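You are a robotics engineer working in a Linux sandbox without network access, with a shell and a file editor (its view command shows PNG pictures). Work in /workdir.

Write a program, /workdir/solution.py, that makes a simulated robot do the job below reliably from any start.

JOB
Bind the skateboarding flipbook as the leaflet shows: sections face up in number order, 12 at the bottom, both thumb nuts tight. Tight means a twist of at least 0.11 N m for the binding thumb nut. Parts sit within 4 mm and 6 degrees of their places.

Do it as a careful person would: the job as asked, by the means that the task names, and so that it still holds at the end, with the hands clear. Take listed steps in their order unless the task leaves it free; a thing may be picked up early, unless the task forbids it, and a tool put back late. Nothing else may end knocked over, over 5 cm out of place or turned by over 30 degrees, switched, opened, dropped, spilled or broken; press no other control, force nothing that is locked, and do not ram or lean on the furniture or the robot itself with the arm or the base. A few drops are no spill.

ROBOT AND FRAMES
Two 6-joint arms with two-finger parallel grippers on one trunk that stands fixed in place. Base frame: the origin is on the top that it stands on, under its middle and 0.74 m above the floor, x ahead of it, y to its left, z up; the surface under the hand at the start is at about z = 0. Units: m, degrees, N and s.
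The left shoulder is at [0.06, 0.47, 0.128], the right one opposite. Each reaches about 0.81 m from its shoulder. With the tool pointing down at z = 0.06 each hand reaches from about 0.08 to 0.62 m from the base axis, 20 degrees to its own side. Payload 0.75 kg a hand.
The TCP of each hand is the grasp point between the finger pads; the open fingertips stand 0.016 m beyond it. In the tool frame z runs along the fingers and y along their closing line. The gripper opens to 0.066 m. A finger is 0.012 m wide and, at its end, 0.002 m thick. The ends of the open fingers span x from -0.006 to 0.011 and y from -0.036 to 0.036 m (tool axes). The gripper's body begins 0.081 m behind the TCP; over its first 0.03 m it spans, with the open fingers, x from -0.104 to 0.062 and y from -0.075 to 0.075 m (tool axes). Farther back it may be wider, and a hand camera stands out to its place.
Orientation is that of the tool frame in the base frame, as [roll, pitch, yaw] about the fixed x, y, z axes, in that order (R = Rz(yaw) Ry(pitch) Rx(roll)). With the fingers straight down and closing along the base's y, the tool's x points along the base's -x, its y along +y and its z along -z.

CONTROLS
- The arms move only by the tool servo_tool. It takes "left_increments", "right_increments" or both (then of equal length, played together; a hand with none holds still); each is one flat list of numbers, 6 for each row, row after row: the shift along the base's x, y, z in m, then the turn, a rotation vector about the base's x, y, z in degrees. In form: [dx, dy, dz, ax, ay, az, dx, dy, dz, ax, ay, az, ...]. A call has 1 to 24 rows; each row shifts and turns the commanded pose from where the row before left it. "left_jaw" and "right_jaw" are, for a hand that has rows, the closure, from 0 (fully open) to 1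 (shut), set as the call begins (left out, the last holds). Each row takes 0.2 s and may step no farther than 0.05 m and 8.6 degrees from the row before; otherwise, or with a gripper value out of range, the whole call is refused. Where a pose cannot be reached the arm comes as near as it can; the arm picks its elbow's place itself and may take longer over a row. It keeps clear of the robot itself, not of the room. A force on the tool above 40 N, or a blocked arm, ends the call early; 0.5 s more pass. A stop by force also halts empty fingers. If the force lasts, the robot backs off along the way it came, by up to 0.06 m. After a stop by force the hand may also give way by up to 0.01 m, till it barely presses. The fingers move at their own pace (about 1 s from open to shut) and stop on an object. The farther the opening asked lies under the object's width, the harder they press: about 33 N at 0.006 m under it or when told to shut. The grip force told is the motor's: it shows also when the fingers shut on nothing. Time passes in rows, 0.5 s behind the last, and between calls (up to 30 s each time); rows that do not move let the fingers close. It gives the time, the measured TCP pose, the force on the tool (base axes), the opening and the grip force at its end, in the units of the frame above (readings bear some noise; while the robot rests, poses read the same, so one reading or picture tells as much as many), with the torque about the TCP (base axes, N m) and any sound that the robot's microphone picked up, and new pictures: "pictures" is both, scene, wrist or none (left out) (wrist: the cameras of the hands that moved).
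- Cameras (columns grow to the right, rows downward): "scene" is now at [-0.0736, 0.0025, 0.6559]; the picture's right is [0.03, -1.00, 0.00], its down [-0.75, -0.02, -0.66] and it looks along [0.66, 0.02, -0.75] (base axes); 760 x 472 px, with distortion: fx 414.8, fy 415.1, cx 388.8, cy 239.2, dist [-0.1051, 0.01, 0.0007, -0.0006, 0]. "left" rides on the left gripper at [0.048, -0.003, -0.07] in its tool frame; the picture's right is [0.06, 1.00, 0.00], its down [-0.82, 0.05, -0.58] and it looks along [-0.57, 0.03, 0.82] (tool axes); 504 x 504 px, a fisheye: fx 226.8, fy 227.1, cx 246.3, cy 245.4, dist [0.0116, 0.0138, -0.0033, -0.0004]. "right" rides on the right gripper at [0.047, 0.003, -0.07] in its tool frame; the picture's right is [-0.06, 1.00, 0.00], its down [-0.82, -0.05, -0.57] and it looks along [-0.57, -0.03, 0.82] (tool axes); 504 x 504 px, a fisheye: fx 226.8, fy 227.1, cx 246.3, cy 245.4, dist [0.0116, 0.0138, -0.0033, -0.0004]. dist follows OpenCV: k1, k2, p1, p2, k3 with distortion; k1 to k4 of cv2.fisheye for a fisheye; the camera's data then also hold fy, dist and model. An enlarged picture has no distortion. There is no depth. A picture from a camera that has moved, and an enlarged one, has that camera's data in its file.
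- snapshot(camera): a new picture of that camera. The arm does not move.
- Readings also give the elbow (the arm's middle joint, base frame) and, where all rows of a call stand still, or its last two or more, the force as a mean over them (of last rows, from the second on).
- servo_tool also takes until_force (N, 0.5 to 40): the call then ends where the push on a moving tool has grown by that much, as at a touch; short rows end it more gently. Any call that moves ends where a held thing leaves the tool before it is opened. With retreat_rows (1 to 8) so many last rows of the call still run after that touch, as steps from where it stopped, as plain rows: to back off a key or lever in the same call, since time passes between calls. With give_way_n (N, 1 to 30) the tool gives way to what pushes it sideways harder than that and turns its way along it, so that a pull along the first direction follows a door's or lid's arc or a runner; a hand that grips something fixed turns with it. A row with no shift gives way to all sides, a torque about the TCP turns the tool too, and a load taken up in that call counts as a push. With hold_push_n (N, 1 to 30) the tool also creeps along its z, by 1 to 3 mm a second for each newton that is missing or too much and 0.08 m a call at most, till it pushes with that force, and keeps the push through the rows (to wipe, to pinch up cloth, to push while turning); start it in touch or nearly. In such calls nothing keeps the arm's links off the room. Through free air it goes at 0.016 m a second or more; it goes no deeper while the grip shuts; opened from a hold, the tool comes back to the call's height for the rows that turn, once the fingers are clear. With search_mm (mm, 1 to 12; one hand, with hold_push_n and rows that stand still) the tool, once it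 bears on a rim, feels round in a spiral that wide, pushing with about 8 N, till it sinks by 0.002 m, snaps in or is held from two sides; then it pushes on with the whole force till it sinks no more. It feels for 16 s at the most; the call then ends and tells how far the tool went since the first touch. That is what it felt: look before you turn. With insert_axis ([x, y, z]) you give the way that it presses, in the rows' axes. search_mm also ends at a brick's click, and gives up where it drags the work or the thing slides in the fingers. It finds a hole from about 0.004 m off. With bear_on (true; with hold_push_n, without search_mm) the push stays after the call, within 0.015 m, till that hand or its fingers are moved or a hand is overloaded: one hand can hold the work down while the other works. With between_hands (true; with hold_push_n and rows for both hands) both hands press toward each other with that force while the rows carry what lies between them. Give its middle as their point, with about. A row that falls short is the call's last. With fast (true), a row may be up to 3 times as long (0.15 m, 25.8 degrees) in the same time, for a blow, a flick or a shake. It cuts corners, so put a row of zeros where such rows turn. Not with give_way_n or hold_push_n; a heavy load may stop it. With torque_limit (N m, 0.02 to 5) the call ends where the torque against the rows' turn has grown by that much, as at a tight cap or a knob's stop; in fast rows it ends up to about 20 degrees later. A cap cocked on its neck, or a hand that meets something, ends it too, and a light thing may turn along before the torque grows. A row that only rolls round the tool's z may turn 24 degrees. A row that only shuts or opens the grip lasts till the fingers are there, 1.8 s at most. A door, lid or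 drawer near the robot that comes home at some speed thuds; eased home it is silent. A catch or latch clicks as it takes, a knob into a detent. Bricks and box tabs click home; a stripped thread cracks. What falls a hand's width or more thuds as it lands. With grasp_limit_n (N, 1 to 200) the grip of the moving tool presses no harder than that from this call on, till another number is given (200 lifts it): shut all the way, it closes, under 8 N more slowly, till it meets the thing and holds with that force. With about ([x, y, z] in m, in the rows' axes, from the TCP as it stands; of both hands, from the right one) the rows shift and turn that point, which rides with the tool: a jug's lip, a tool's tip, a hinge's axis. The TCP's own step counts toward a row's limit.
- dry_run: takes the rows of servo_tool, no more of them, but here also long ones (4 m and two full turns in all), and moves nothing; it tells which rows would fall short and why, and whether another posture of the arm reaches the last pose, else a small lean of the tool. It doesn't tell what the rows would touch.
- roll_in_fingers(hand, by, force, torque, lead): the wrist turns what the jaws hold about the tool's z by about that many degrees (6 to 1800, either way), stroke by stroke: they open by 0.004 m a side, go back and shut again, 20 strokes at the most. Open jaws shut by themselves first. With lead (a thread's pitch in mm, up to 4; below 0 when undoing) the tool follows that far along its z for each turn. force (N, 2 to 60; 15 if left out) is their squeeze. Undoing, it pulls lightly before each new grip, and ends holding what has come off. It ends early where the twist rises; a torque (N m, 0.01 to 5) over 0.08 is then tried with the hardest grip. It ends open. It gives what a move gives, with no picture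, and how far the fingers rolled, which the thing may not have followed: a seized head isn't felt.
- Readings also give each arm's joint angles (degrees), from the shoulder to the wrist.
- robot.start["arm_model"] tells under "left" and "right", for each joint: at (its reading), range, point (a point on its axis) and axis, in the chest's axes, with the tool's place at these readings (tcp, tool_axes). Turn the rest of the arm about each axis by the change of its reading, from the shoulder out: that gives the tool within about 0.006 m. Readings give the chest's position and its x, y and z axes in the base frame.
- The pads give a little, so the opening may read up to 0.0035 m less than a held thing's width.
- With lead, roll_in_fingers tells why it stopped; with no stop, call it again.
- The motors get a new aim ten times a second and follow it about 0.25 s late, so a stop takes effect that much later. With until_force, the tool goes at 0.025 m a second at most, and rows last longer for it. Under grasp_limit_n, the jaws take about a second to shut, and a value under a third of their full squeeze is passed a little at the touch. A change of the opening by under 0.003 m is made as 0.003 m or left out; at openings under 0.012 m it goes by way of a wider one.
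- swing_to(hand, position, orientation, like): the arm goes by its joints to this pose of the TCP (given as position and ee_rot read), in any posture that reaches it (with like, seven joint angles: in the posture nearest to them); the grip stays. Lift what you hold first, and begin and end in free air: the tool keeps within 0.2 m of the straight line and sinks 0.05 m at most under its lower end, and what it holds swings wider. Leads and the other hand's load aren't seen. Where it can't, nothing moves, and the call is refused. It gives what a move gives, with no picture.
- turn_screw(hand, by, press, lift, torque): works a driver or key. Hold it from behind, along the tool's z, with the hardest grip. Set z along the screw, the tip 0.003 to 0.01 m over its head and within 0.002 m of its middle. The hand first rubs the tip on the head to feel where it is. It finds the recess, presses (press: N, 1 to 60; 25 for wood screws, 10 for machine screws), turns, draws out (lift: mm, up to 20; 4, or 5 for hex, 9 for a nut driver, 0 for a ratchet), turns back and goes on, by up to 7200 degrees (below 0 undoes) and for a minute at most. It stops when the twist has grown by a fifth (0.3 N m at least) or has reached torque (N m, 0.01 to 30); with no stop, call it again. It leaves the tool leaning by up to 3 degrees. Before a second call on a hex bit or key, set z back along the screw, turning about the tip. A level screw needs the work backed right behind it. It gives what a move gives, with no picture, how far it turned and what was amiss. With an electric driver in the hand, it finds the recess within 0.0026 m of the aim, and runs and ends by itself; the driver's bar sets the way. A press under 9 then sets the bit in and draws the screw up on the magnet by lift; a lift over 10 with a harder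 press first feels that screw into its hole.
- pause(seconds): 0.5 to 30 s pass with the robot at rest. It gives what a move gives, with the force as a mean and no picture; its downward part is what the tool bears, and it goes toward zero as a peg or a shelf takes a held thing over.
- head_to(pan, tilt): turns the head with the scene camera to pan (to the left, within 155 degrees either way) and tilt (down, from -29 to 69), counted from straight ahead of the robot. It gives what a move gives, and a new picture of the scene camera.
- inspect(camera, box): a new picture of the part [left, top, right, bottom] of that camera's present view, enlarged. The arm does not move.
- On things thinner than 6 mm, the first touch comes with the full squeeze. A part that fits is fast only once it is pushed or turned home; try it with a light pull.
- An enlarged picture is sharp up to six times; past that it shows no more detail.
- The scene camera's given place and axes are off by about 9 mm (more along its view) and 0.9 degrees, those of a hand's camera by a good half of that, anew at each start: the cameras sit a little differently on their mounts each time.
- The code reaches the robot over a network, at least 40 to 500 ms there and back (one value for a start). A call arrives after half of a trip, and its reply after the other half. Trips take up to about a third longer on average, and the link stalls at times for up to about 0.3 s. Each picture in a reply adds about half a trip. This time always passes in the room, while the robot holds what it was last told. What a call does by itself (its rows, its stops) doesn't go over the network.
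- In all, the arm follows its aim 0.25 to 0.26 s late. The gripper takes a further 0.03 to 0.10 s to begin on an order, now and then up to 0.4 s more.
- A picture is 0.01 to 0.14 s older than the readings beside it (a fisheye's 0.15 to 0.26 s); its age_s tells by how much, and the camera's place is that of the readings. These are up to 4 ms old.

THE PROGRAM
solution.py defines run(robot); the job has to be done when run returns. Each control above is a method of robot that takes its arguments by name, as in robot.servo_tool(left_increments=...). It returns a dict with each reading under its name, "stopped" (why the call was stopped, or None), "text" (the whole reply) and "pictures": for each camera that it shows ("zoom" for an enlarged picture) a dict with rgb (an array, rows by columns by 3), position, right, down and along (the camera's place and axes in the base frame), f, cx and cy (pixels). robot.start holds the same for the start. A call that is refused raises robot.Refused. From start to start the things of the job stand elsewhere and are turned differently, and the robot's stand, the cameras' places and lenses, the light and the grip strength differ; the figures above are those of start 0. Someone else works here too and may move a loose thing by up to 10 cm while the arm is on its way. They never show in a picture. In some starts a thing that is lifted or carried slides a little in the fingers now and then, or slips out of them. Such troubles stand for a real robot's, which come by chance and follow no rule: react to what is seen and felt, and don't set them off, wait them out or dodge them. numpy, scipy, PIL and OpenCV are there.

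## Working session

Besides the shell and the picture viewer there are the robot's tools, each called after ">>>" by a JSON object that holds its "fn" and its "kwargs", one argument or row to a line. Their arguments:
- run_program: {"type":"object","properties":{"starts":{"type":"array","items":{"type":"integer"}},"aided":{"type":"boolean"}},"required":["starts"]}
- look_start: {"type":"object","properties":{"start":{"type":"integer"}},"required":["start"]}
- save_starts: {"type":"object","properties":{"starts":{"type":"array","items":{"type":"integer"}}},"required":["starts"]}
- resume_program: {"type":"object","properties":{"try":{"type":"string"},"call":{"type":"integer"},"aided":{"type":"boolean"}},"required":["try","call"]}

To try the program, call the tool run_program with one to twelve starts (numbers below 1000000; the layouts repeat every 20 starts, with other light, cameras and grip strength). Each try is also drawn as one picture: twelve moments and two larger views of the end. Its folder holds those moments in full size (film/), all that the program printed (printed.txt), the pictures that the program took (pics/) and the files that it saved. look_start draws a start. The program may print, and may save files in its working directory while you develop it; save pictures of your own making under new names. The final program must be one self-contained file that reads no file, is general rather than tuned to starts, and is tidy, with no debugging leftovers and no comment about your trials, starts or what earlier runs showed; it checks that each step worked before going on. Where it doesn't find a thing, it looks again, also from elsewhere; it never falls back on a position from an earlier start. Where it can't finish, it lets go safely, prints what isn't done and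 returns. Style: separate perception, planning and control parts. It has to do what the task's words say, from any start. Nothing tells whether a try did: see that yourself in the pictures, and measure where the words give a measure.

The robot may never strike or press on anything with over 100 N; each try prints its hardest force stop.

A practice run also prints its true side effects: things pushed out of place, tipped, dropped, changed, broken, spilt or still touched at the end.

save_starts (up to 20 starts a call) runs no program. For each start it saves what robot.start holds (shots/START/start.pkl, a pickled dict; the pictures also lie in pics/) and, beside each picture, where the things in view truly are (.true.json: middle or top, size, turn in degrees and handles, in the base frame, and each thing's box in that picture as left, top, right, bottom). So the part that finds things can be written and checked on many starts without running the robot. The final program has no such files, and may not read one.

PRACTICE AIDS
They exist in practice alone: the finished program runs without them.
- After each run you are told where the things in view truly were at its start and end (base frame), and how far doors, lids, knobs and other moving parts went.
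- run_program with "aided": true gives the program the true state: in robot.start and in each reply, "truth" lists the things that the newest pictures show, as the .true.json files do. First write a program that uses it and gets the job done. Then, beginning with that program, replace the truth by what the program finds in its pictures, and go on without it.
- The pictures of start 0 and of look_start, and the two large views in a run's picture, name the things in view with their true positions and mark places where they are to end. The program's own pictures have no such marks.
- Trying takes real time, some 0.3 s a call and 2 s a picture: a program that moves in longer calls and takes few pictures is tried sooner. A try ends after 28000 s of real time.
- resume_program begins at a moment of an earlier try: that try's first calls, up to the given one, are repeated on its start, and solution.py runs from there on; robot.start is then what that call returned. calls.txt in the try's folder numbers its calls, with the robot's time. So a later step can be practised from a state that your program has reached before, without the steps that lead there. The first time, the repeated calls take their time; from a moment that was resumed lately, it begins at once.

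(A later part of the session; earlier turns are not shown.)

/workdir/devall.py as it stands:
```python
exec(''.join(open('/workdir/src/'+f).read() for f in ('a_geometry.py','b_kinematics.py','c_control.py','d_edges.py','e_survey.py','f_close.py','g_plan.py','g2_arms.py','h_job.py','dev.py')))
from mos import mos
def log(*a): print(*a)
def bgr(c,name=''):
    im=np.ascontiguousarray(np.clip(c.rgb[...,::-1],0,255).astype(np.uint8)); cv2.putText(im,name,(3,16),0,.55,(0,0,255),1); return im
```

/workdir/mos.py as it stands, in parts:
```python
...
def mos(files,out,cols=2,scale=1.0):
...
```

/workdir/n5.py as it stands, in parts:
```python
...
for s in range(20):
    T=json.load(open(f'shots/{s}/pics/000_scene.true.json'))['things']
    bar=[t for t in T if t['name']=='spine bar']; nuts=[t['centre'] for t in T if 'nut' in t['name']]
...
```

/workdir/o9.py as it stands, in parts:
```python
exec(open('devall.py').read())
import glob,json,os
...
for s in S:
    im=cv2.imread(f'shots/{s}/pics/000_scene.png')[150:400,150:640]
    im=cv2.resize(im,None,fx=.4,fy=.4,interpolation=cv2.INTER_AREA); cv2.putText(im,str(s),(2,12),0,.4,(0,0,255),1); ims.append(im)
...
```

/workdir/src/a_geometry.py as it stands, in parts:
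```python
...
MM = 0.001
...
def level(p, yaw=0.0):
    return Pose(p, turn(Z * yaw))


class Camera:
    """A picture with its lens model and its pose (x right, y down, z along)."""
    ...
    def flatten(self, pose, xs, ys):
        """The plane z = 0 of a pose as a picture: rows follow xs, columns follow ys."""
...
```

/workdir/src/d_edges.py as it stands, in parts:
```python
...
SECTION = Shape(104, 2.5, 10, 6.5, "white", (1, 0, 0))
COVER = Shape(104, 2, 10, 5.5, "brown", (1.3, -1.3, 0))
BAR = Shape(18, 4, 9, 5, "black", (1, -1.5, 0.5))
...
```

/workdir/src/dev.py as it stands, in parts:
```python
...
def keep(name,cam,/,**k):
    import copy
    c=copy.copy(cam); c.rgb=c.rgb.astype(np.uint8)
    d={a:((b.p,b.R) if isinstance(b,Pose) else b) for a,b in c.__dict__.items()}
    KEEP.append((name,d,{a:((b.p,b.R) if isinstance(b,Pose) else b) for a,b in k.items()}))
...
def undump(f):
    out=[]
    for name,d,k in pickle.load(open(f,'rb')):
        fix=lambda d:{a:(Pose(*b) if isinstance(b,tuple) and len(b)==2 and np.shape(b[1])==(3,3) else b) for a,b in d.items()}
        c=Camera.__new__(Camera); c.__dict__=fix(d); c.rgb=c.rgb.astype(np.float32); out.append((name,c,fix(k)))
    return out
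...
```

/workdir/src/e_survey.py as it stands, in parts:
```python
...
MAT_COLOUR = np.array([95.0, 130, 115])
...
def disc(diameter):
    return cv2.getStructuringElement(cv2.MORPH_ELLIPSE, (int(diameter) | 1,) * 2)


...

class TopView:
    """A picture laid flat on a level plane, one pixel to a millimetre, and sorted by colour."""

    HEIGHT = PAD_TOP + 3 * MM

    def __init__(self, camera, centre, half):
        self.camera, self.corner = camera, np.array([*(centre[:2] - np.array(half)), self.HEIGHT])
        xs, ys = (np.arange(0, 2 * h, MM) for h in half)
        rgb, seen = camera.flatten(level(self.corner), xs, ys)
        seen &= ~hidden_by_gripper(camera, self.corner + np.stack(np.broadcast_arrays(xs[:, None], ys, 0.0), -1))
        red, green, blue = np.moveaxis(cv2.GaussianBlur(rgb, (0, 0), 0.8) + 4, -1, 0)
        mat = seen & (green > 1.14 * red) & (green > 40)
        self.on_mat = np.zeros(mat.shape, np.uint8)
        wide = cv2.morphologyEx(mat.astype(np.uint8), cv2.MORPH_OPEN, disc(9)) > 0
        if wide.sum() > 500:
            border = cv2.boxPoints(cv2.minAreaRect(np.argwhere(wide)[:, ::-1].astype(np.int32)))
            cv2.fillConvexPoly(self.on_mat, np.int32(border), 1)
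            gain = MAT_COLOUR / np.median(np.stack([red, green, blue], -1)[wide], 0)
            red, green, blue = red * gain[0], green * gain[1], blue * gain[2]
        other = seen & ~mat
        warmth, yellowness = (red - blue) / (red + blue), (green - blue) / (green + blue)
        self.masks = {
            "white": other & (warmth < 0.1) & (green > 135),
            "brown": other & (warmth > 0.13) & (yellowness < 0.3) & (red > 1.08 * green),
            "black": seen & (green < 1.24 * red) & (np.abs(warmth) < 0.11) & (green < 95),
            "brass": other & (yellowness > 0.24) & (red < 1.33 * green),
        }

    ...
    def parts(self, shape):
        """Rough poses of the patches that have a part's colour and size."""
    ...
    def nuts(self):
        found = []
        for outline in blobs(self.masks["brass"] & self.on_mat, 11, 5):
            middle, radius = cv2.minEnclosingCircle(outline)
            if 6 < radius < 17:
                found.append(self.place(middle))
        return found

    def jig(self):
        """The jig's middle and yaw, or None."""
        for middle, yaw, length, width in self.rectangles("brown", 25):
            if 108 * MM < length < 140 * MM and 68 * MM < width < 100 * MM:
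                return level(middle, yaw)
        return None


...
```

View /workdir/pics/a.png

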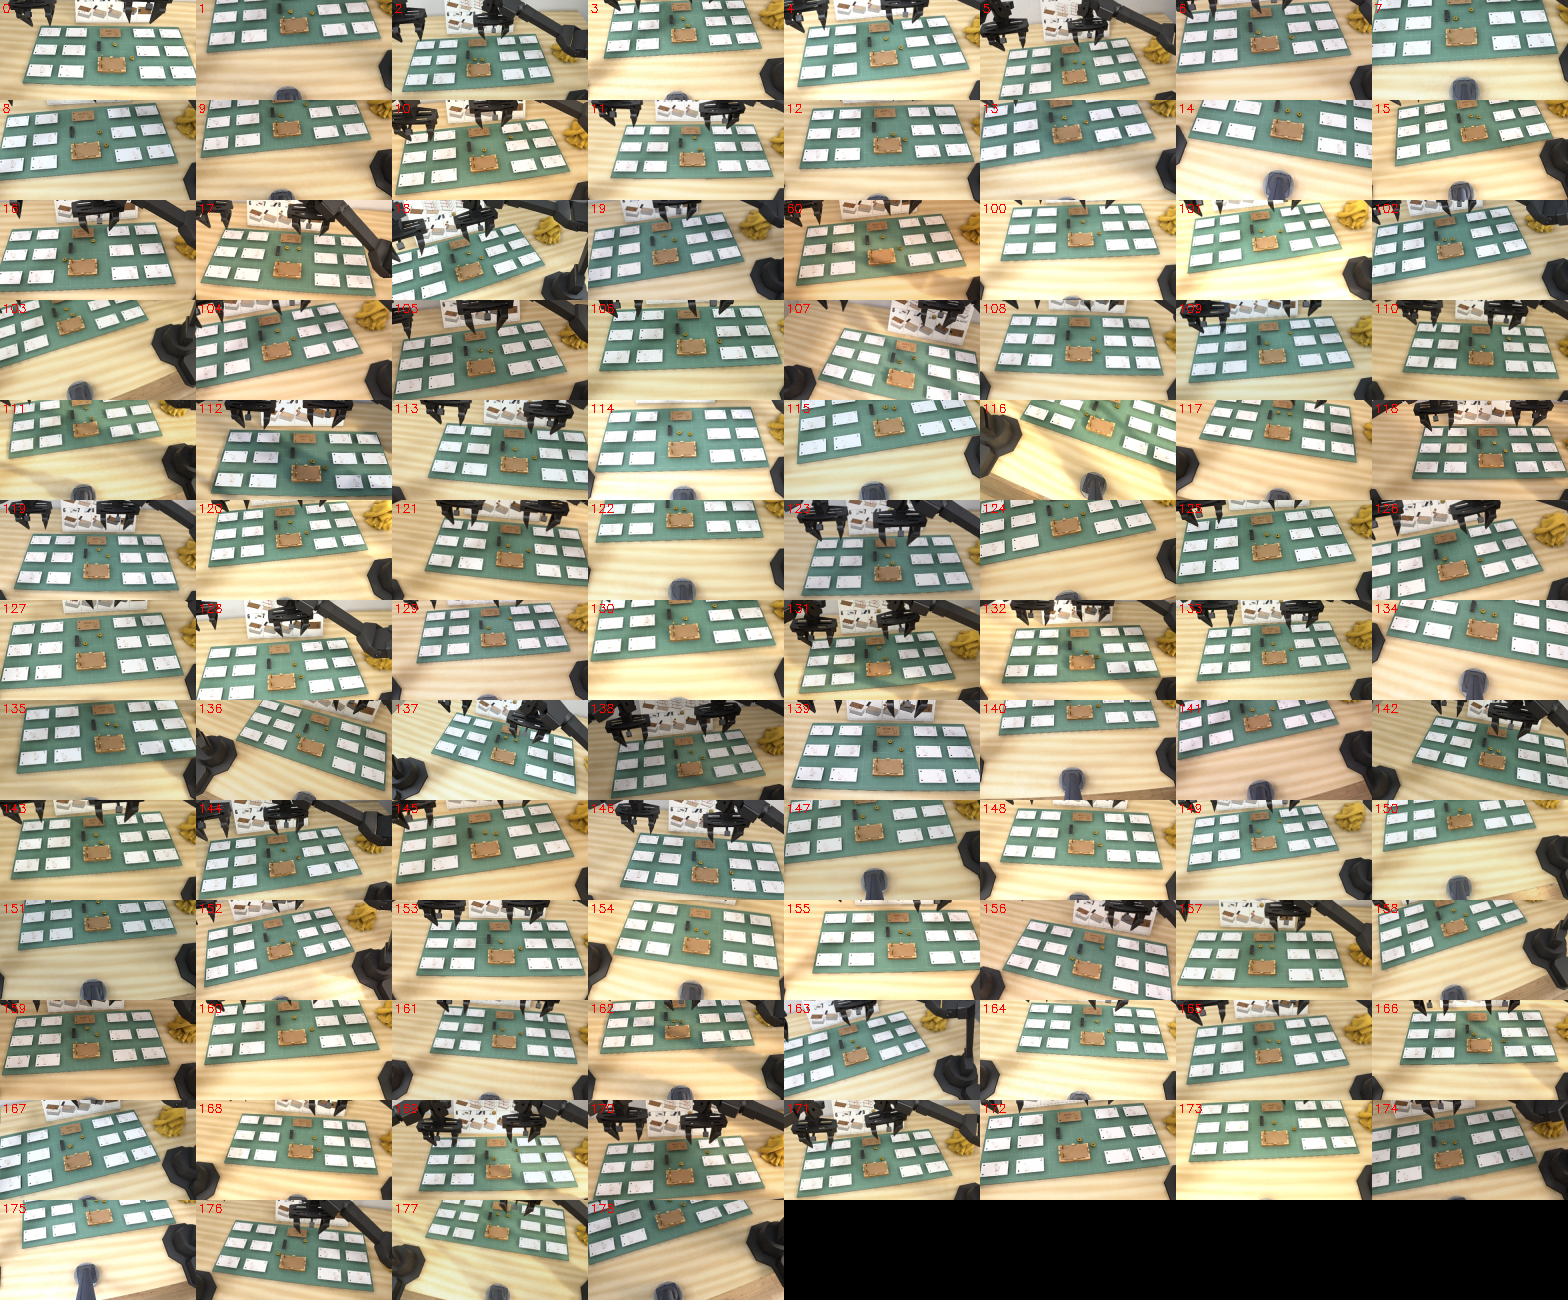

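```bash
cd /workdir && python - <<'E'
p='src/e_survey.py'; s=open(p).read()
a=s.index('        red, green, blue = np.moveaxis(cv2.GaussianBlur(rgb, (0, 0), 0.8) + 4, -1, 0)')
b=s.index('        other = seen & ~mat')
s=s[:a]+'''        rgb = cv2.GaussianBlur(rgb, (0, 0), 0.8) + 4
        red, green, blue = np.moveaxis(rgb * mat_balance(rgb[seen]), -1, 0)
        mat = seen & (green > 1.17 * red) & (green > 40)
        self.on_mat = np.zeros(mat.shape, np.uint8)
        wide = np.argwhere(cv2.morphologyEx(mat.astype(np.uint8), cv2.MORPH_OPEN, disc(9)))
        if len(wide):
            cv2.fillConvexPoly(self.on_mat, np.int32(cv2.boxPoints(cv2.minAreaRect(np.int32(wide[:, ::-1])))), 1)
'''+s[b:]
s=s.replace('''class TopView:''','''def mat_balance(colours):
    """The channel gains that give the mat, the greenest thing in view, its colour in plain light."""
    colours = colours[colours[..., 1] > 40]
    greenness = colours[:, 1] / colours[:, 0]
    return MAT_COLOUR / np.median(colours[greenness > 0.9 * np.percentile(greenness, 94)], 0)


class TopView:''')
open(p,'w').write(s)
E
cat > o10.py <<'E'
exec(open('devall.py').read())
import glob,json,os
from PIL import Image
def load(f):
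    d=json.load(open(f[:-4]+'.json')); d['rgb']=np.array(Image.open(f).convert('RGB')); return Camera(d)
S=sorted(int(d) for d in os.listdir('shots'))
bad=[]
for s in S:
    c=load(f'shots/{s}/pics/000_scene.png'); v=TopView(c,[0.36,0],(0.3,0.56))
    T=json.load(open(f'shots/{s}/pics/000_scene.true.json'))['things']
    r=(len(v.parts(SECTION)),len(v.parts(COVER)),len(v.parts(BAR)),len(v.nuts()),v.jig() is not None)
    if r!=(12,1,1,2,True):
        print(s,r,len(T)); m=np.dstack([v.masks[k] for k in ('black','white','brown')]).astype(np.uint8)*200+v.on_mat[...,None]*40; m[v.masks['brass']]=(0,255,255)
        fl=c.flatten(level(v.corner),np.arange(0,.6,MM),np.arange(0,1.12,MM))[0][...,::-1].astype(np.uint8)
        for im in (fl,m):
            im=cv2.resize(im[::-1,::-1][10:500,120:1000],None,fx=.45,fy=.45,interpolation=cv2.INTER_AREA); cv2.putText(im,str(s),(2,12),0,.5,(0,0,255),1); bad.append(im)
mos(bad,'pics/a.png',4,1)
E
python o10.py
```

```text
4 (12, 1, 2, 2, True) 16
10 (12, 1, 2, 2, True) 16
11 (12, 1, 2, 2, True) 16
16 (12, 1, 2, 2, True) 16
18 (12, 1, 2, 2, True) 16
103 (12, 1, 2, 2, True) 16
106 (12, 1, 3, 2, True) 16
109 (12, 1, 2, 2, True) 16
110 (12, 1, 2, 2, True) 16
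118 (12, 1, 2, 2, True) 16
121 (12, 1, 3, 2, True) 16
126 (12, 1, 2, 2, True) 16
131 (11, 1, 1, 2, True) 16
133 (12, 1, 2, 2, True) 16
137 (11, 0, 1, 2, True) 16
138 (12, 1, 2, 2, True) 16
140 (12, 1, 2, 2, True) 16
143 (12, 1, 2, 2, True) 16
145 (12, 1, 2, 2, True) 16
160 (12, 1, 2, 2, True) 16
161 (12, 1, 3, 2, True) 16
162 (12, 0, 1, 2, True) 16
171 (12, 1, 2, 2, True) 16
177 (11, 0, 1, 2, True) 16
```

View /workdir/pics/a.png

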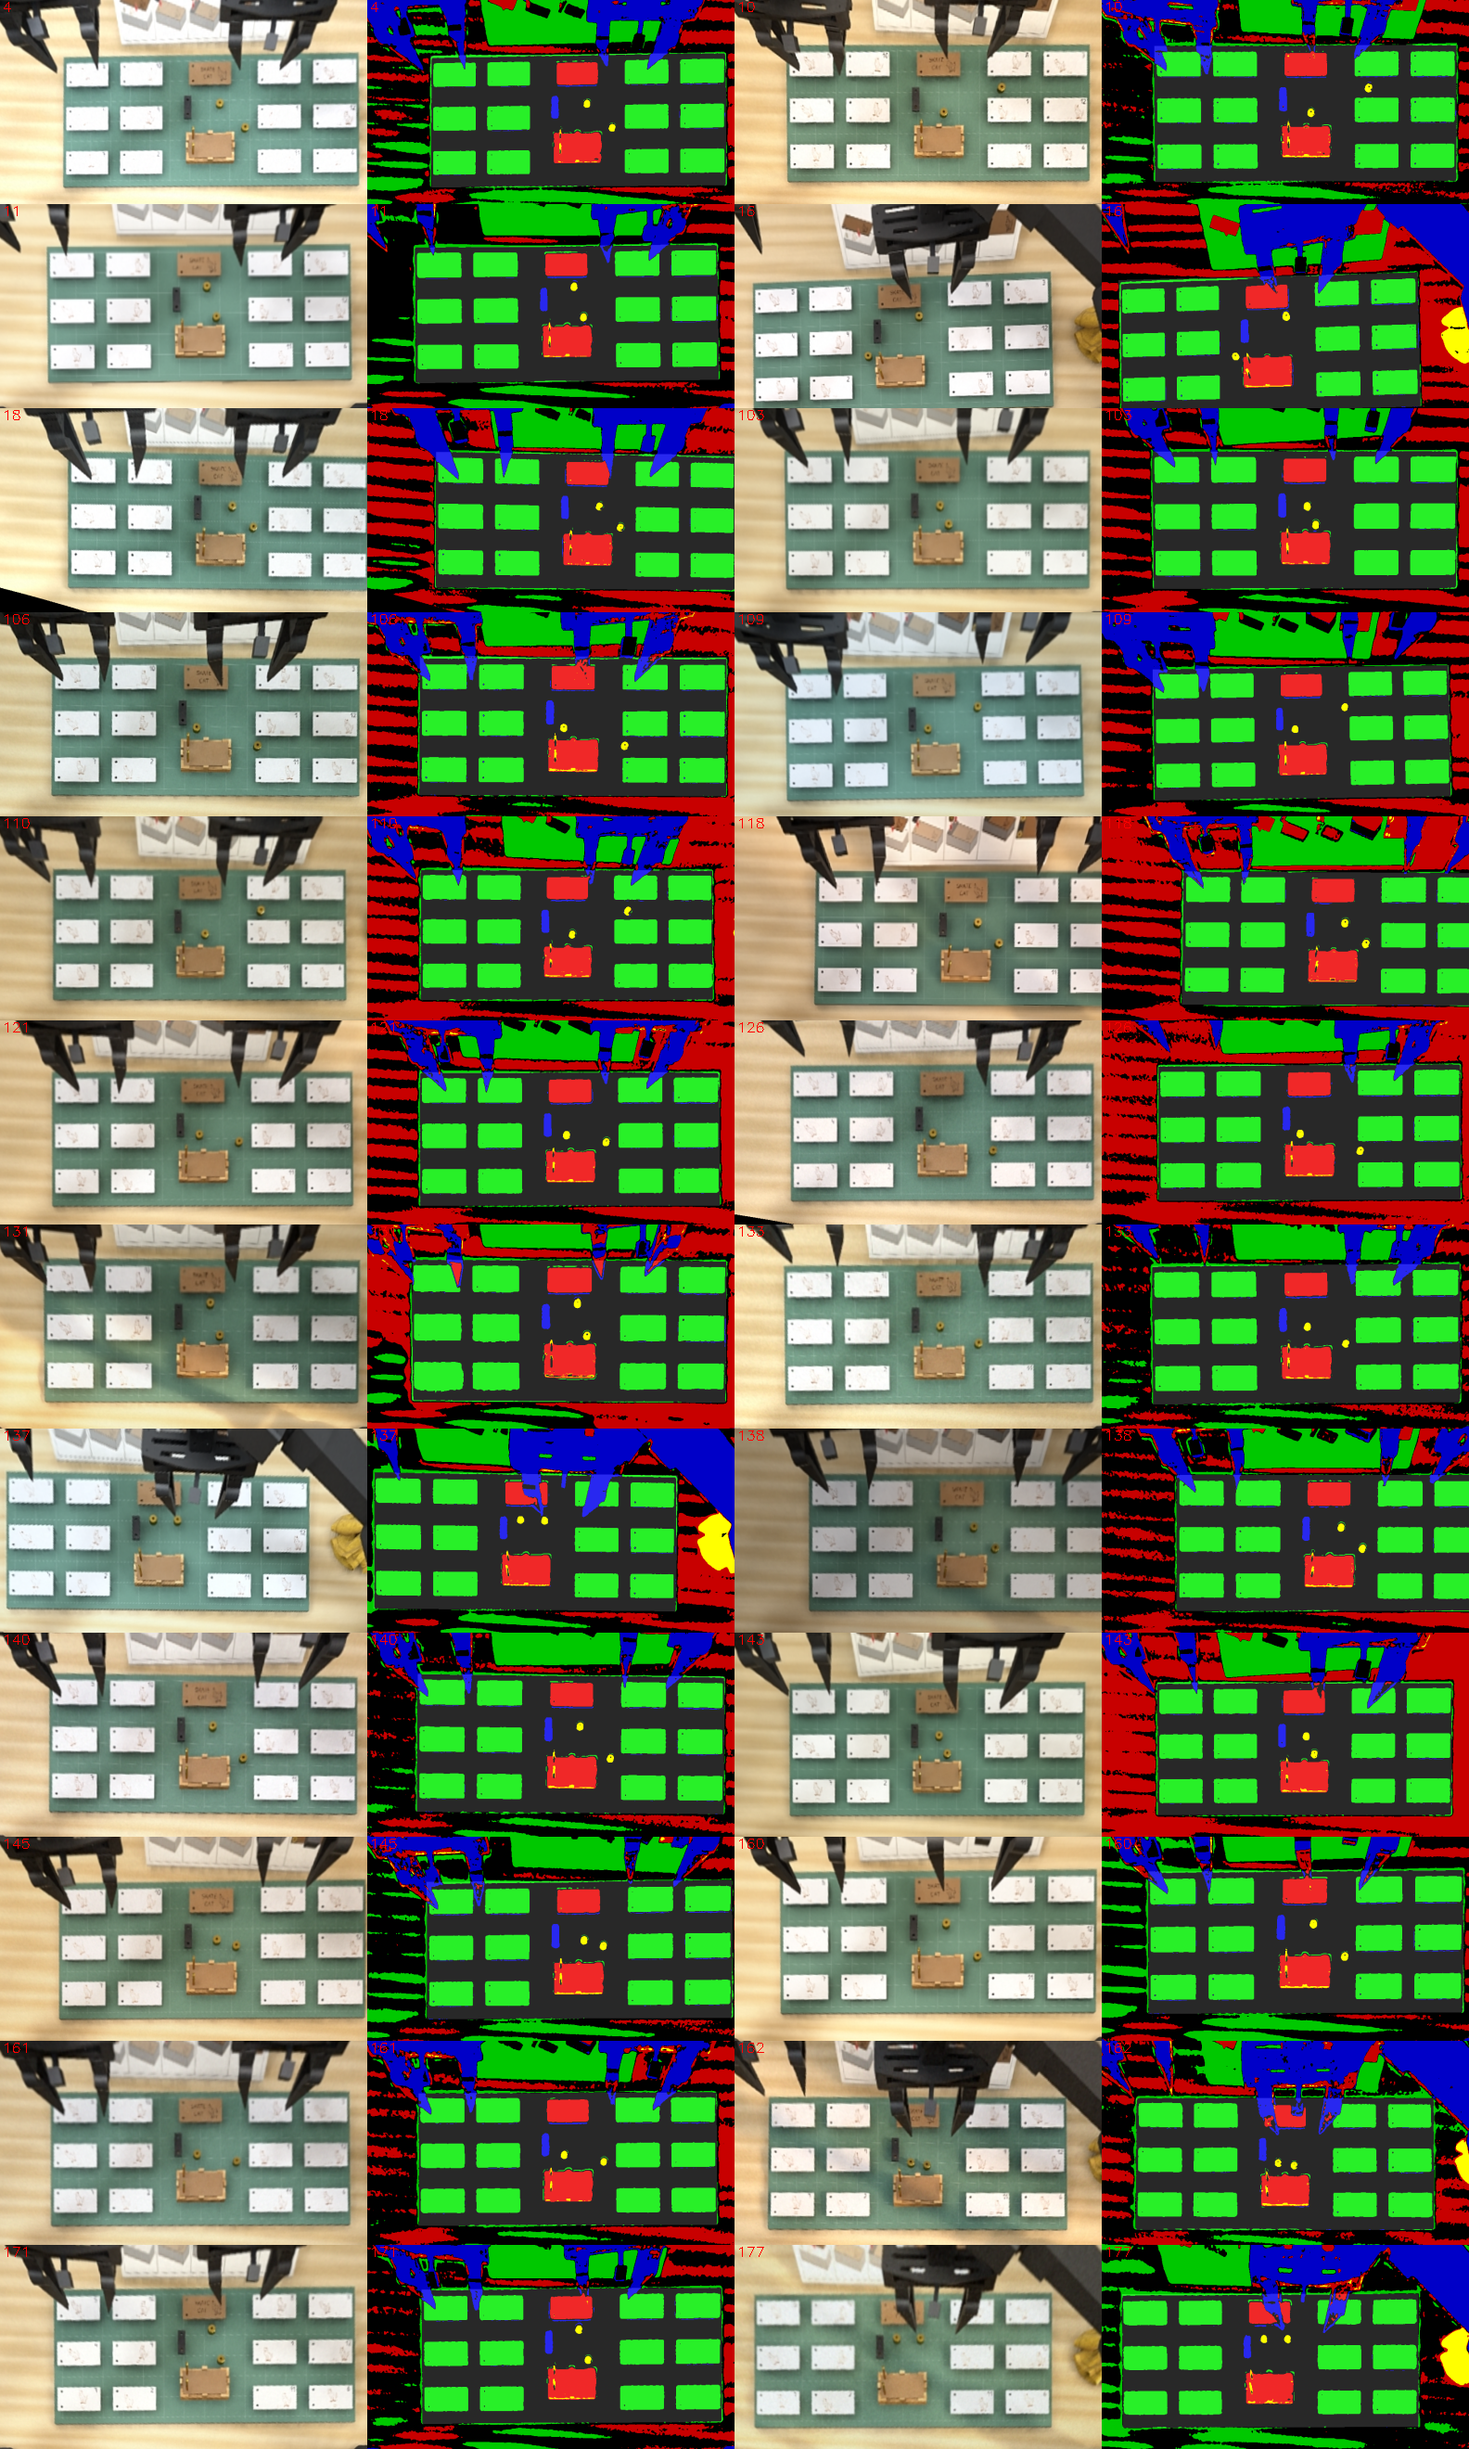

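```bash
cd /workdir && cat > o11.py <<'E'
exec(open('devall.py').read())
import glob,json,os
from PIL import Image
def load(f):
    d=json.load(open(f[:-4]+'.json')); d['rgb']=np.array(Image.open(f).convert('RGB')); return Camera(d)
S=sorted(int(d) for d in os.listdir('shots'))
R={k:[] for k in ('card','front','spine','binding','mat')}
for s in S:
    c=load(f'shots/{s}/pics/000_scene.png')
    rgb,seen=c.flatten(level([.06,-.56,.02]),np.arange(0,.6,MM),np.arange(0,1.12,MM)); g=mat_balance(rgb[seen]+4)
    T=json.load(open(f'shots/{s}/pics/000_scene.true.json'))['things']
    for t in T:
        k=t['name'].split()[0]
        if k not in R: continue
        l,u,r,d=t['box']; w,h=r-l,d-u
        p=(c.rgb[int(u+.25*h):int(d-.25*h)+1,int(l+.25*w):int(r-.25*w)+1].reshape(-1,3)+4)*g
        p=np.median(p,0) if k!='binding' else p[np.argsort(p[:,1]/p[:,2])[int(.6*len(p))]]
        R[k].append((s,p[1],p[1]/p[0],(p[0]-p[2])/(p[0]+p[2]),(p[1]-p[2])/(p[1]+p[2])))
for k,v in R.items():
    if v: v=np.array(v); print(k,'green g/r warmth yellow'); print(np.percentile(v[:,1:],[0,1,5,50,95,99,100],axis=0).T)
for f in sorted(glob.glob('runs/027_*/pics/*scene.png')):
    if '000_' in f or int(f.split('/')[-1][:3])>9: continue
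    v=TopView(load(f),[0.36,0],(0.3,0.56)); print(f[14:16],len(v.parts(SECTION)),len(v.parts(COVER)),len(v.parts(BAR)),len(v.nuts()),v.jig() is not None,end='; ')
E
python o11.py; grep -v "^  " runs/027_start62/log.txt | sed -n 18,75p | cut -c1-170
```

```text
card green g/r warmth yellow
[[ 54.2  197.83 207.86 234.74 261.18 277.26 307.61]
 [  0.99   1.     1.01   1.04   1.1    1.13   1.15]
 [ -0.12  -0.09  -0.07  -0.02   0.01   0.02   0.05]
 [ -0.06  -0.04  -0.03  -0.     0.02   0.03   0.05]]
front green g/r warmth yellow
[[ 75.75  96.26 109.75 123.78 135.91 142.5  149.54]
 [  0.77   0.78   0.79   0.82   0.84   0.98   1.03]
 [  0.03   0.1    0.24   0.26   0.28   0.3    0.32]
 [  0.04   0.09   0.15   0.16   0.17   0.19   0.19]]
spine green g/r warmth yellow
[[52.03 52.84 54.77 59.9  65.48 67.03 67.63]
 [ 0.98  0.99  1.    1.04  1.06  1.08  1.09]
 [-0.05 -0.04 -0.03 -0.02  0.    0.01  0.02]
 [-0.02 -0.02 -0.01 -0.    0.01  0.02  0.02]]
binding green g/r warmth yellow
[[ 11.39  60.25  85.43 122.01 147.9  154.26 157.25]
 [  0.3    0.82   0.84   0.87   0.98   1.08   1.19]
 [  0.35   0.36   0.39   0.45   0.5    0.55   0.8 ]
 [  0.33   0.35   0.37   0.4    0.45   0.47   0.54]]
60 12 1 1 2 True; 60 12 1 1 2 True; 60 12 1 1 2 True; 60 12 1 1 2 True; 61 12 1 1 2 True; 62 12 1 1 2 True; 63 12 1 1 2 True; 64 12 1 1 2 True; 65 12 1 1 2 True; 66 12 1 1 2 True; 67 12 1 1 2 True; 68 12 1 1 2 True; 69 12 1 1 2 True; 70 12 1 1 2 True; 71 12 1 1 2 True; card [ 0.05 -0.26 -0.46  0.    0.   -0.02]
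down [ 0.71 -0.28  0.2   0.57 -0.51  0.71]
posts [-0.34 -0.22  0.89  0.    0.   -0.24] [290.87  27.98  67.8 ]
on [ 0.19 -0.52 -2.97 -0.05  0.09 -0.15] [1.5, 2.6, 2.7]
sunk [1.56 1.62] ([0.309, 0.0, 0.066], -90.0, 0)
RETRY
posts [-0.51 -0.63  0.16  0.    0.   -0.01] [290.35  27.34  67.43]
on [ 0.58 -0.06 -0.59 -0.07 -0.06  0.27] [3.3, 4.7, 3.5]
sunk [3.82 4.28] ([0.308, -0.001, 0.064], -90.0, 0)
done ([0.31, -0.001, 0.026], -90.0, 0)
STATE 110
== section 11 right 20 111 138.9 
card [-0.61 -0.9  -0.88  0.    0.    0.04]
card [-0.14 -0.13  0.33  0.    0.    0.03]
down [ 0.52  0.8   0.94  0.54 -0.35  0.35]
posts [ 0.   -0.12  0.78 -0.    0.   -0.23] [290.36  27.22  68.11]
FAULT ('over',)
SLIPPED 127 [287.7   25.31  82.36] ([0.307, -0.003, 0.05], -90.0, 23)
FAILED 0.0661 ([0.307, -0.003, 0.05], -90.0, 23)
SEEK section 11 [287.31 -16.69  82.36] -1 ([0.307, -0.003, 0.05], -90.0, 23)
== section 11 right 0 136 184.8 STRAY
down [ 1.68  0.59  1.9   0.06 -0.24  0.24]
FAILED 0.0661 ([0.274, -0.165, 0.018], -90.0, 0)
SEEK section 11 [ 254.02 -183.42   20.  ] -1 ([0.274, -0.165, 0.018], -90.0, 0)
== section 11 right 20 157 218.6 
card [-0.13 -0.46 -0.87  0.    0.    0.05]
card [ 0.39 -0.33  0.44  0.    0.   -0.03]
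down [ 1.18  0.01 -0.33  0.33  0.04  0.13]
posts [0.04 0.02 0.12 0.   0.   0.06] [290.39  27.24  67.76]
on [ 0.05 -0.32  0.12 -0.08  0.07  0.39] [2.2, 2.8, 3.3]
sunk [4.75 4.63] ([0.309, -0.001, 0.064], -91.0, 0)
done ([0.31, -0.001, 0.029], -90.0, 0)
STATE 194
== section 10 left 20 196 275.8 
card [-0.15 -0.55 -0.39  0.    0.    0.1 ]
card [-0.31  0.03 -0.06  0.    0.   -0.05]
down [ 0.96 -0.47  0.72 -0.31 -0.12 -0.43]
FAULT ('beside',)
SLIPPED 212 [293.51   6.93  81.46] ([0.314, -0.021, 0.032], -90.0, 0)
FAILED 0.0661 ([0.314, -0.021, 0.032], -90.0, 0)
SEEK section 10 [292.53 -35.06  81.46] -1 ([0.314, -0.021, 0.032], -90.0, 0)
== section 10 left 0 219 308.7 STRAY
down [ 0.85  0.41  1.04  0.07 -0.08 -0.05]
MOVED 230 1 section 11 [0.311, -0.001, 0.029] [0.313, 0.003, 0.094] -89.0 3
MOVED 231 1 section 11 [0.313, 0.003, 0.094] [0.312, 0.006, 0.099] -89.0 3
MOVED 232 1 section 11 [0.312, 0.006, 0.099] [0.492, 0.192, 0.043] -89.0 4
MOVED 233 1 section 11 [0.492, 0.192, 0.043] [0.495, 0.194, 0.036] -89.0 4
MOVED 234 1 section 11 [0.495, 0.194, 0.036] [0.491, 0.192, 0.026] -89.0 4
MOVED 235 1 section 11 [0.491, 0.192, 0.026] [0.493, 0.191, 0.018] -89.0 0
FAILED 0.0655 ([0.493, 0.171, 0.021], -90.0, 0)
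SEEK section 10 [479.5 153.9  20. ] -1 ([0.493, 0.171, 0.021], -90.0, 0)
== section 10 left 20 243 352.8 
card [-0.2   0.42 -2.81  0.    0.    0.03]
card [ 0.06  0.33  0.73  0.    0.   -0.1 ]
down [-0.42 -0.21  0.17 -0.61 -0.2  -0.74]
MOVED 253 1 section 11 [0.494, 0.19, 0.018] [0.488, 0.193, 0.105] -91.0 0
MOVED 255 1 section 11 [0.488, 0.193, 0.105] [0.308, -0.002, 0.087] -89.0 1
MOVED 256 1 section 11 [0.308, -0.002, 0.087] [0.312, -0.001, 0.081] -90.0 1
```

```bash
cd /workdir && for s in 61 63 64 65 66 67 69 70 71; do echo "--- $s"; grep -E "^(FAULT|SLIPPED|RETRY|HALT|MISGRIP|STOPPED|SOUND|REFUSED|SEEK|==.*STRAY|MOVED)" runs/027_start$s/log.txt | sed -E 's/ \[[^]]*\]//; s/SEEK section /S/; s/== section /=/' | cut -c1-60 | tr '\n' '|' | cut -c1-1100; echo; done
```

```text
--- 61
FAULT ('carry', array([-23.46,  91.28,   0.  ]),)|MOVED 68 1 section 1 [0.379, -0.219, 0.02] -88.0 11|SLIPPED 70 ([0.345, -0.265, 0.016], -89.0, 11)|S12 2 ([0.345, -0.265, 0.016], -89.0, 11)|=12 right 0 75 91.0 STRAY|S12 0 ([0.387, -0.355, 0.018], -89.0, 0)|STOPPED 132 stopped in row 6 (right hand): the held thing le|HALT right|SLIPPED 132 ([0.274, -0.221, 0.018], -89.0, 0)|S11 1 ([0.274, -0.221, 0.018], -89.0, 0)|FAULT ('carry',)|SOUND 149 heard: thud|SLIPPED 151 ([0.274, -0.224, 0.018], -88.0, 0)|S11 3 ([0.274, -0.224, 0.018], -88.0, 0)|FAULT ('over',)|SLIPPED 199 ([0.308, -0.05, 0.051], -90.0, 22)|S10 0 ([0.308, -0.05, 0.051], -90.0, 22)|=10 left 0 208 291.9 STRAY|S10 0 ([0.494, 0.117, 0.018], -90.0, 0)|

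--- 63
FAULT ('beside',)|SLIPPED 83 ([0.312, -0.072, 0.029], -88.0, 3)|S12 0 ([0.312, -0.072, 0.029], -88.0, 3)|=12 right 0 90 115.0 STRAY|S12 -1 ([0.383, -0.353, 0.018], -92.0, 0)|FAULT ('carry',)|SOUND 148 heard: thud|SLIPPED 150 ([0.275, -0.22, 0.018], -89.0, 0)|S11 0 ([0.275, -0.22, 0.018], -89.0, 0)|FAULT ('carry', array([-123.69, -109.35,    0.  ]),)|SLIPPED 198 ([0.372, 0.008, 0.019], -89.0, 18)|S10 -1 ([0.372, 0.008, 0.019], -89.0, 18)|=10 left 0 203 286.4 STRAY|MISGRIP 0.051|S10 0 ([0.372, 0.008, 0.019], -89.0, 18)|=10 left -10 217 312.5 STRAY|MISGRIP 0.0022|S10 0 ([0.379, 0.01, 0.019], -76.0, 12)|=10 left 10 234 344.8 STRAY|S10 13 ([0.379, 0.01, 0.018], -76.0, 12)|=10 left 20 249 368.5 STRAY|S10 13 ([0.379, 0.009, 0.018], -77.0, 12)|=10 left 30 265 391.4 STRAY|MOVED 271 1 section 9 [0.384, 0.12, 0.024] -89.0 9|MOVED 273 1 section 9 [0.386, 0.118, 0.029] -94.0 18|MOVED 274 1 section 9 [0.385, 0.12, 0.018] -93.0 0|S10 -1 ([0.494, 0.121, 0.018], -89.0, 0)|RETRY|

--- 64
FAULT ('carry',)|SOUND 69 heard: thud|SLIPPED 71 ([0.385, -0.356, 0.018], -89.0, 0)|S12 2 ([0.385, -0.356, 0.018], -89.0, 0)|FAULT ('lift',)|FAULT ('carry', array([-55.86, -51.34,   0.  ]),)|SOUND 155 heard: thud|SLIPPED 157 ([0.441, 0.072, 0.01], -91.0, 0)|S10 0 ([0.441, 0.072, 0.01], -91.0, 0)|=10 left 0 162 202.0 STRAY|STOPPED 170 stopped in row 7 (left hand): the held thing lef|HALT left|SLIPPED while laying down|S10 0 ([0.486, 0.123, 0.018], -94.0, 0)|

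--- 65
FAULT ('carry',)|SLIPPED 76 ([0.381, -0.357, 0.018], -90.0, 0)|S12 0 ([0.381, -0.357, 0.018], -90.0, 0)|FAULT ('beside',)|SLIPPED 127 ([0.313, -0.072, 0.031], -90.0, 2)|S11 0 ([0.313, -0.072, 0.031], -90.0, 2)|=11 right 0 134 159.2 STRAY|S11 0 ([0.271, -0.218, 0.018], -90.0, 0)|FAULT ('over',)|SLIPPED 201 ([0.31, -0.048, 0.049], -89.0, 19)|S10 -1 ([0.31, -0.048, 0.049], -89.0, 19)|

--- 66
FAULT ('carry', array([-22.42,  90.91,   0.  ]),)|SOUND 70 heard: thud|MOVED 70 1 section 1 [0.38, -0.22, 0.02] -89.0 12|SLIPPED 72 ([0.347, -0.261, 0.016], -89.0, 12)|S12 1 ([0.347, -0.261, 0.016], -89.0, 12)|=12 right 0 77 105.5 STRAY|MOVED 81 1 section 1 [0.383, -0.218, 0.019] -89.0 2|S12 1 ([0.35, -0.259, 0.016], -90.0, 12)|=12 right -10 89 124.0 STRAY|S12 0 ([0.384, -0.353, 0.018], -89.0, 0)|RETRY|FAULT ('lift',)|FAULT ('beside',)|SLIPPED 215 ([0.314, -0.072, 0.031], -91.0, 0)|S10 0 ([0.314, -0.072, 0.031], -91.0, 0)|=10 left 0 225 351.4 STRAY|S10 0 ([0.314, -0.072, 0.031], -91.0, 0)|=10 left 10 240 385.5 STRAY|MISGRIP 0.0|S10 0 ([0.314, -0.073, 0.031], -86.0, 0)|=10 left 20 259 431.4 STRAY|S10 0 ([0.493, 0.122, 0.018], -91.0, 0)|

--- 67
FAULT ('lift',)|FAULT ('carry', array([ 9.42, 50.85,  0.  ]),)|SOUND 104 heard: thud|SLIPPED 106 ([0.188, -0.121, 0.017], -87.0, 7)|S11 2 ([0.188, -0.121, 0.017], -87.0, 7)|=11 right 0 111 157.9 STRAY|S11 1 ([0.174, -0.17, 0.018], -90.0, 0)|FAULT ('over',)|SLIPPED 176 ([0.21, 0.002, 0.049], -90.0, 19)|S10 1 ([0.21, 0.002, 0.049], -90.0, 19)|

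--- 69
FAULT ('beside',)|SLIPPED 72 ([0.314, -0.073, 0.031], -89.0, 5)|S12 0 ([0.314, -0.073, 0.031], -89.0, 5)|=12 right 0 80 99.5 STRAY|S12 0 ([0.382, -0.351, 0.018], -90.0, 0)|FAULT ('lift',)|FAULT ('over',)|SLIPPED 186 ([0.31, -0.05, 0.032], -89.0, 0)|S10 -1 ([0.31, -0.05, 0.032], -89.0, 0)|

--- 70
FAULT ('over',)|SLIPPED 74 ([0.307, -0.052, 0.048], -90.0, 25)|S12 0 ([0.307, -0.052, 0.048], -90.0, 25)|=12 right 0 81 103.0 STRAY|S12 0 ([0.383, -0.35, 0.018], -91.0, 0)|FAULT ('lift',)|FAULT ('beside',)|SLIPPED 189 ([0.314, -0.071, 0.032], -91.0, 0)|S10 0 ([0.314, -0.071, 0.032], -91.0, 0)|=10 left 0 198 292.1 STRAY|S10 0 ([0.314, -0.071, 0.032], -91.0, 0)|=10 left 10 213 324.7 STRAY|S10 0 ([0.493, 0.122, 0.018], -89.0, 0)|

--- 71
FAULT ('lift',)|FAULT ('carry', array([10.03, 50.69,  0.  ]),)|SOUND 108 heard: thud|SLIPPED 110 ([0.286, -0.173, 0.017], -89.0, 7)|S11 1 ([0.286, -0.173, 0.017], -89.0, 7)|=11 right 0 115 136.2 STRAY|S11 0 ([0.274, -0.221, 0.018], -90.0, 0)|FAULT ('carry',)|SLIPPED 184 ([0.495, 0.122, 0.018], -91.0, 0)|S10 -2 ([0.495, 0.122, 0.018], -91.0, 0)|
```

```bash
cd /workdir && for s in 63 66 70 69 65 61 67 71; do echo "--- $s"; grep -E -B3 -A2 "STRAY" runs/027_start$s/log.txt | grep -E "sought|STRAY|down|MISGRIP|FAILED" | cut -c1-110; done | head -90; grep -E "done|posts" runs/027_start66/log.txt | tail -4
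```

```text
--- 63
  sought 1.0 [310.68 -88.31  30.54] 1.3 3.6
== section 12 right 0 90 115.0 STRAY
down [ 1.64 -0.29 -0.05  0.   -0.17  0.35]
FAILED 0.066 ([0.383, -0.353, 0.018], -92.0, 0)
  sought 0.99 [372.36  -9.74  20.3 ] -0.0 17.8
== section 10 left 0 203 286.4 STRAY
down [ 0.98 -0.08  1.29 -0.01 -0.08 -0.26]
MISGRIP 0.051
  sought 1.0 [372.11  -9.88  20.46] -0.1 18.3
== section 10 left -10 217 312.5 STRAY
down [ 0.43 -0.62  2.16 -0.15  0.01 -0.21]
MISGRIP 0.0022
  sought 1.0 [379.41  -8.32  19.47] 13.0 11.1
== section 10 left 10 234 344.8 STRAY
down [-1.42  0.74 -7.68  0.29  0.27 -0.19]
FAILED 0.066 ([0.379, 0.01, 0.018], -76.0, 12)
  sought 1.0 [379.1   -8.56  19.47] 13.0 10.6
== section 10 left 20 249 368.5 STRAY
down [-0.52  1.51 -5.23  0.29  0.24 -0.22]
FAILED 0.066 ([0.379, 0.009, 0.018], -77.0, 12)
  sought 1.0 [379.28  -9.16  19.49] 12.9 11.1
== section 10 left 30 265 391.4 STRAY
down [ 0.18 -0.38  0.67 -0.82 -0.26 -0.97]
--- 66
  sought 0.96 [ 339.08 -267.44   15.29] 1.2 11.6
== section 12 right 0 77 105.5 STRAY
down [-3.03 -2.55 -9.95 -0.81  1.1   0.09]
  sought 0.94 [ 342.34 -265.15   15.94] 0.7 12.6
== section 12 right -10 89 124.0 STRAY
down [ 1.65 -1.6  -0.54  0.68 -0.98  1.03]
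FAILED 0.0655 ([0.384, -0.353, 0.018], -89.0, 0)
  sought 0.81 [305.83 -78.59  39.15] 0.2 7.3
== section 10 left 0 225 351.4 STRAY
down [  1.04 -11.14 -29.72   0.38   0.48   0.32]
FAILED 0.0661 ([0.314, -0.072, 0.031], -91.0, 0)
  sought 0.83 [305.91 -78.56  39.11] 0.2 7.4
== section 10 left 10 240 385.5 STRAY
down [ 0.54 -0.42  2.71 -0.12 -0.4  -0.31]
MISGRIP 0.0
  sought 0.84 [306.77 -79.83  34.38] 3.7 2.6
== section 10 left 20 259 431.4 STRAY
down [-0.05 -0.77  1.78 -0.2  -0.08 -0.24]
FAILED 0.0661 ([0.493, 0.122, 0.018], -91.0, 0)
--- 70
  sought 0.96 [298.16 -50.69  49.36] -0.3 25.4
== section 12 right 0 81 103.0 STRAY
down [ 0.28 -0.2  -0.39 -0.02  0.04  0.16]
FAILED 0.0659 ([0.383, -0.35, 0.018], -91.0, 0)
  sought 0.84 [304.04 -69.87  40.75] 0.3 8.2
== section 10 left 0 198 292.1 STRAY
down [ -2.59 -11.54 -28.85   0.41   0.54   0.07]
FAILED 0.0657 ([0.314, -0.071, 0.032], -91.0, 0)
  sought 0.83 [305.45 -70.34  32.85] -0.7 0.7
== section 10 left 10 213 324.7 STRAY
down [ 0.97 -0.02  0.12  0.16 -0.05 -0.26]
FAILED 0.0659 ([0.493, 0.122, 0.018], -89.0, 0)
--- 69
  sought 1.0 [303.31 -77.82  33.69] -0.0 4.3
== section 12 right 0 80 99.5 STRAY
down [ 1.3  -1.09  2.37  0.18 -0.21  0.09]
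FAILED 0.0659 ([0.382, -0.351, 0.018], -90.0, 0)
--- 65
  sought 1.0 [314.5  -79.79  32.25] -0.5 1.8
== section 11 right 0 134 159.2 STRAY
down [ 1.16 -0.44  0.53  0.43 -0.44 -0.04]
FAILED 0.066 ([0.271, -0.218, 0.018], -90.0, 0)
--- 61
  sought 0.94 [ 331.66 -253.96   18.05] 1.8 10.2
== section 12 right 0 75 91.0 STRAY
down [ 1.4  -0.62  1.21  0.03 -0.34  0.17]
FAILED 0.0659 ([0.387, -0.355, 0.018], -89.0, 0)
== section 10 left 0 208 291.9 STRAY
down [ 0.85 -0.45  2.23 -0.16 -0.19 -0.17]
FAILED 0.0659 ([0.494, 0.117, 0.018], -90.0, 0)
--- 67
  sought 1.0 [ 191.11 -120.73   17.72] 4.0 7.0
== section 11 right 0 111 157.9 STRAY
down [ 0.16 -0.38 -0.36  0.13 -0.16  0.23]
FAILED 0.0659 ([0.174, -0.17, 0.018], -90.0, 0)
--- 71
  sought 1.0 [ 291.17 -172.35   17.65] 0.8 7.1
== section 11 right 0 115 136.2 STRAY
down [ 0.11  0.4  -0.2  -0.02 -0.01  0.28]
FAILED 0.066 ([0.274, -0.221, 0.018], -90.0, 0)
posts [-0.81  0.02  0.08  0.    0.   -0.37] [302.58 -15.46  66.94]
done ([0.31, -0.05, 0.029], -90.0, 0)
posts [-0.01  0.78 -0.49 -0.   -0.    0.2 ] [303.48 -13.96  65.25]
done ([0.31, -0.049, 0.032], -89.0, 0)
```

```bash
cd /workdir && cat > o12.py <<'E'
exec(open('devall.py').read())
import sys
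ims=[]
for s,idx in ((63,(4,5,6)),(66,(0,3,4)),(70,(2,3)),):
    K=[k for k in undump(f'runs/027_start{s}/keep.pkl') if k[0]=='seek']
    print(s,[(k[2]['name'],k[2]['truth']) for k in K])
    for i in idx:
        if i<len(K): ims.append(bgr(K[i][1],f'{s} {i}')[:380,60:450])
mos(ims,'pics/a.png',4,1)
E
python o12.py | cut -c1-600
```

```text
63 [('section 12', ([0.312, -0.072, 0.029], -88.0, 3)), ('section 12', ([0.383, -0.353, 0.018], -92.0, 0)), ('section 11', ([0.275, -0.22, 0.018], -89.0, 0)), ('section 10', ([0.372, 0.008, 0.019], -89.0, 18)), ('section 10', ([0.372, 0.008, 0.019], -89.0, 18)), ('section 10', ([0.379, 0.01, 0.019], -76.0, 12)), ('section 10', ([0.379, 0.01, 0.018], -76.0, 12)), ('section 10', ([0.379, 0.009, 0.018], -77.0, 12)), ('section 10', ([0.494, 0.121, 0.018], -89.0, 0))]
66 [('section 12', ([0.347, -0.261, 0.016], -89.0, 12)), ('section 12', ([0.35, -0.259, 0.016], -90.0, 12)), ('section 12', ([0.384, -0.353, 0.018], -89.0, 0)), ('section 10', ([0.314, -0.072, 0.031], -91.0, 0)), ('section 10', ([0.314, -0.072, 0.031], -91.0, 0)), ('section 10', ([0.314, -0.073, 0.031], -86.0, 0)), ('section 10', ([0.493, 0.122, 0.018], -91.0, 0))]
70 [('section 12', ([0.307, -0.052, 0.048], -90.0, 25)), ('section 12', ([0.383, -0.35, 0.018], -91.0, 0)), ('section 10', ([0.314, -0.071, 0.032], -91.0, 0)), ('section 10', ([0.314, -0.071, 0.032], -91.0, 0)), ('section 10', ([0.493, 0.122, 0.018], -89.0, 0))]
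```

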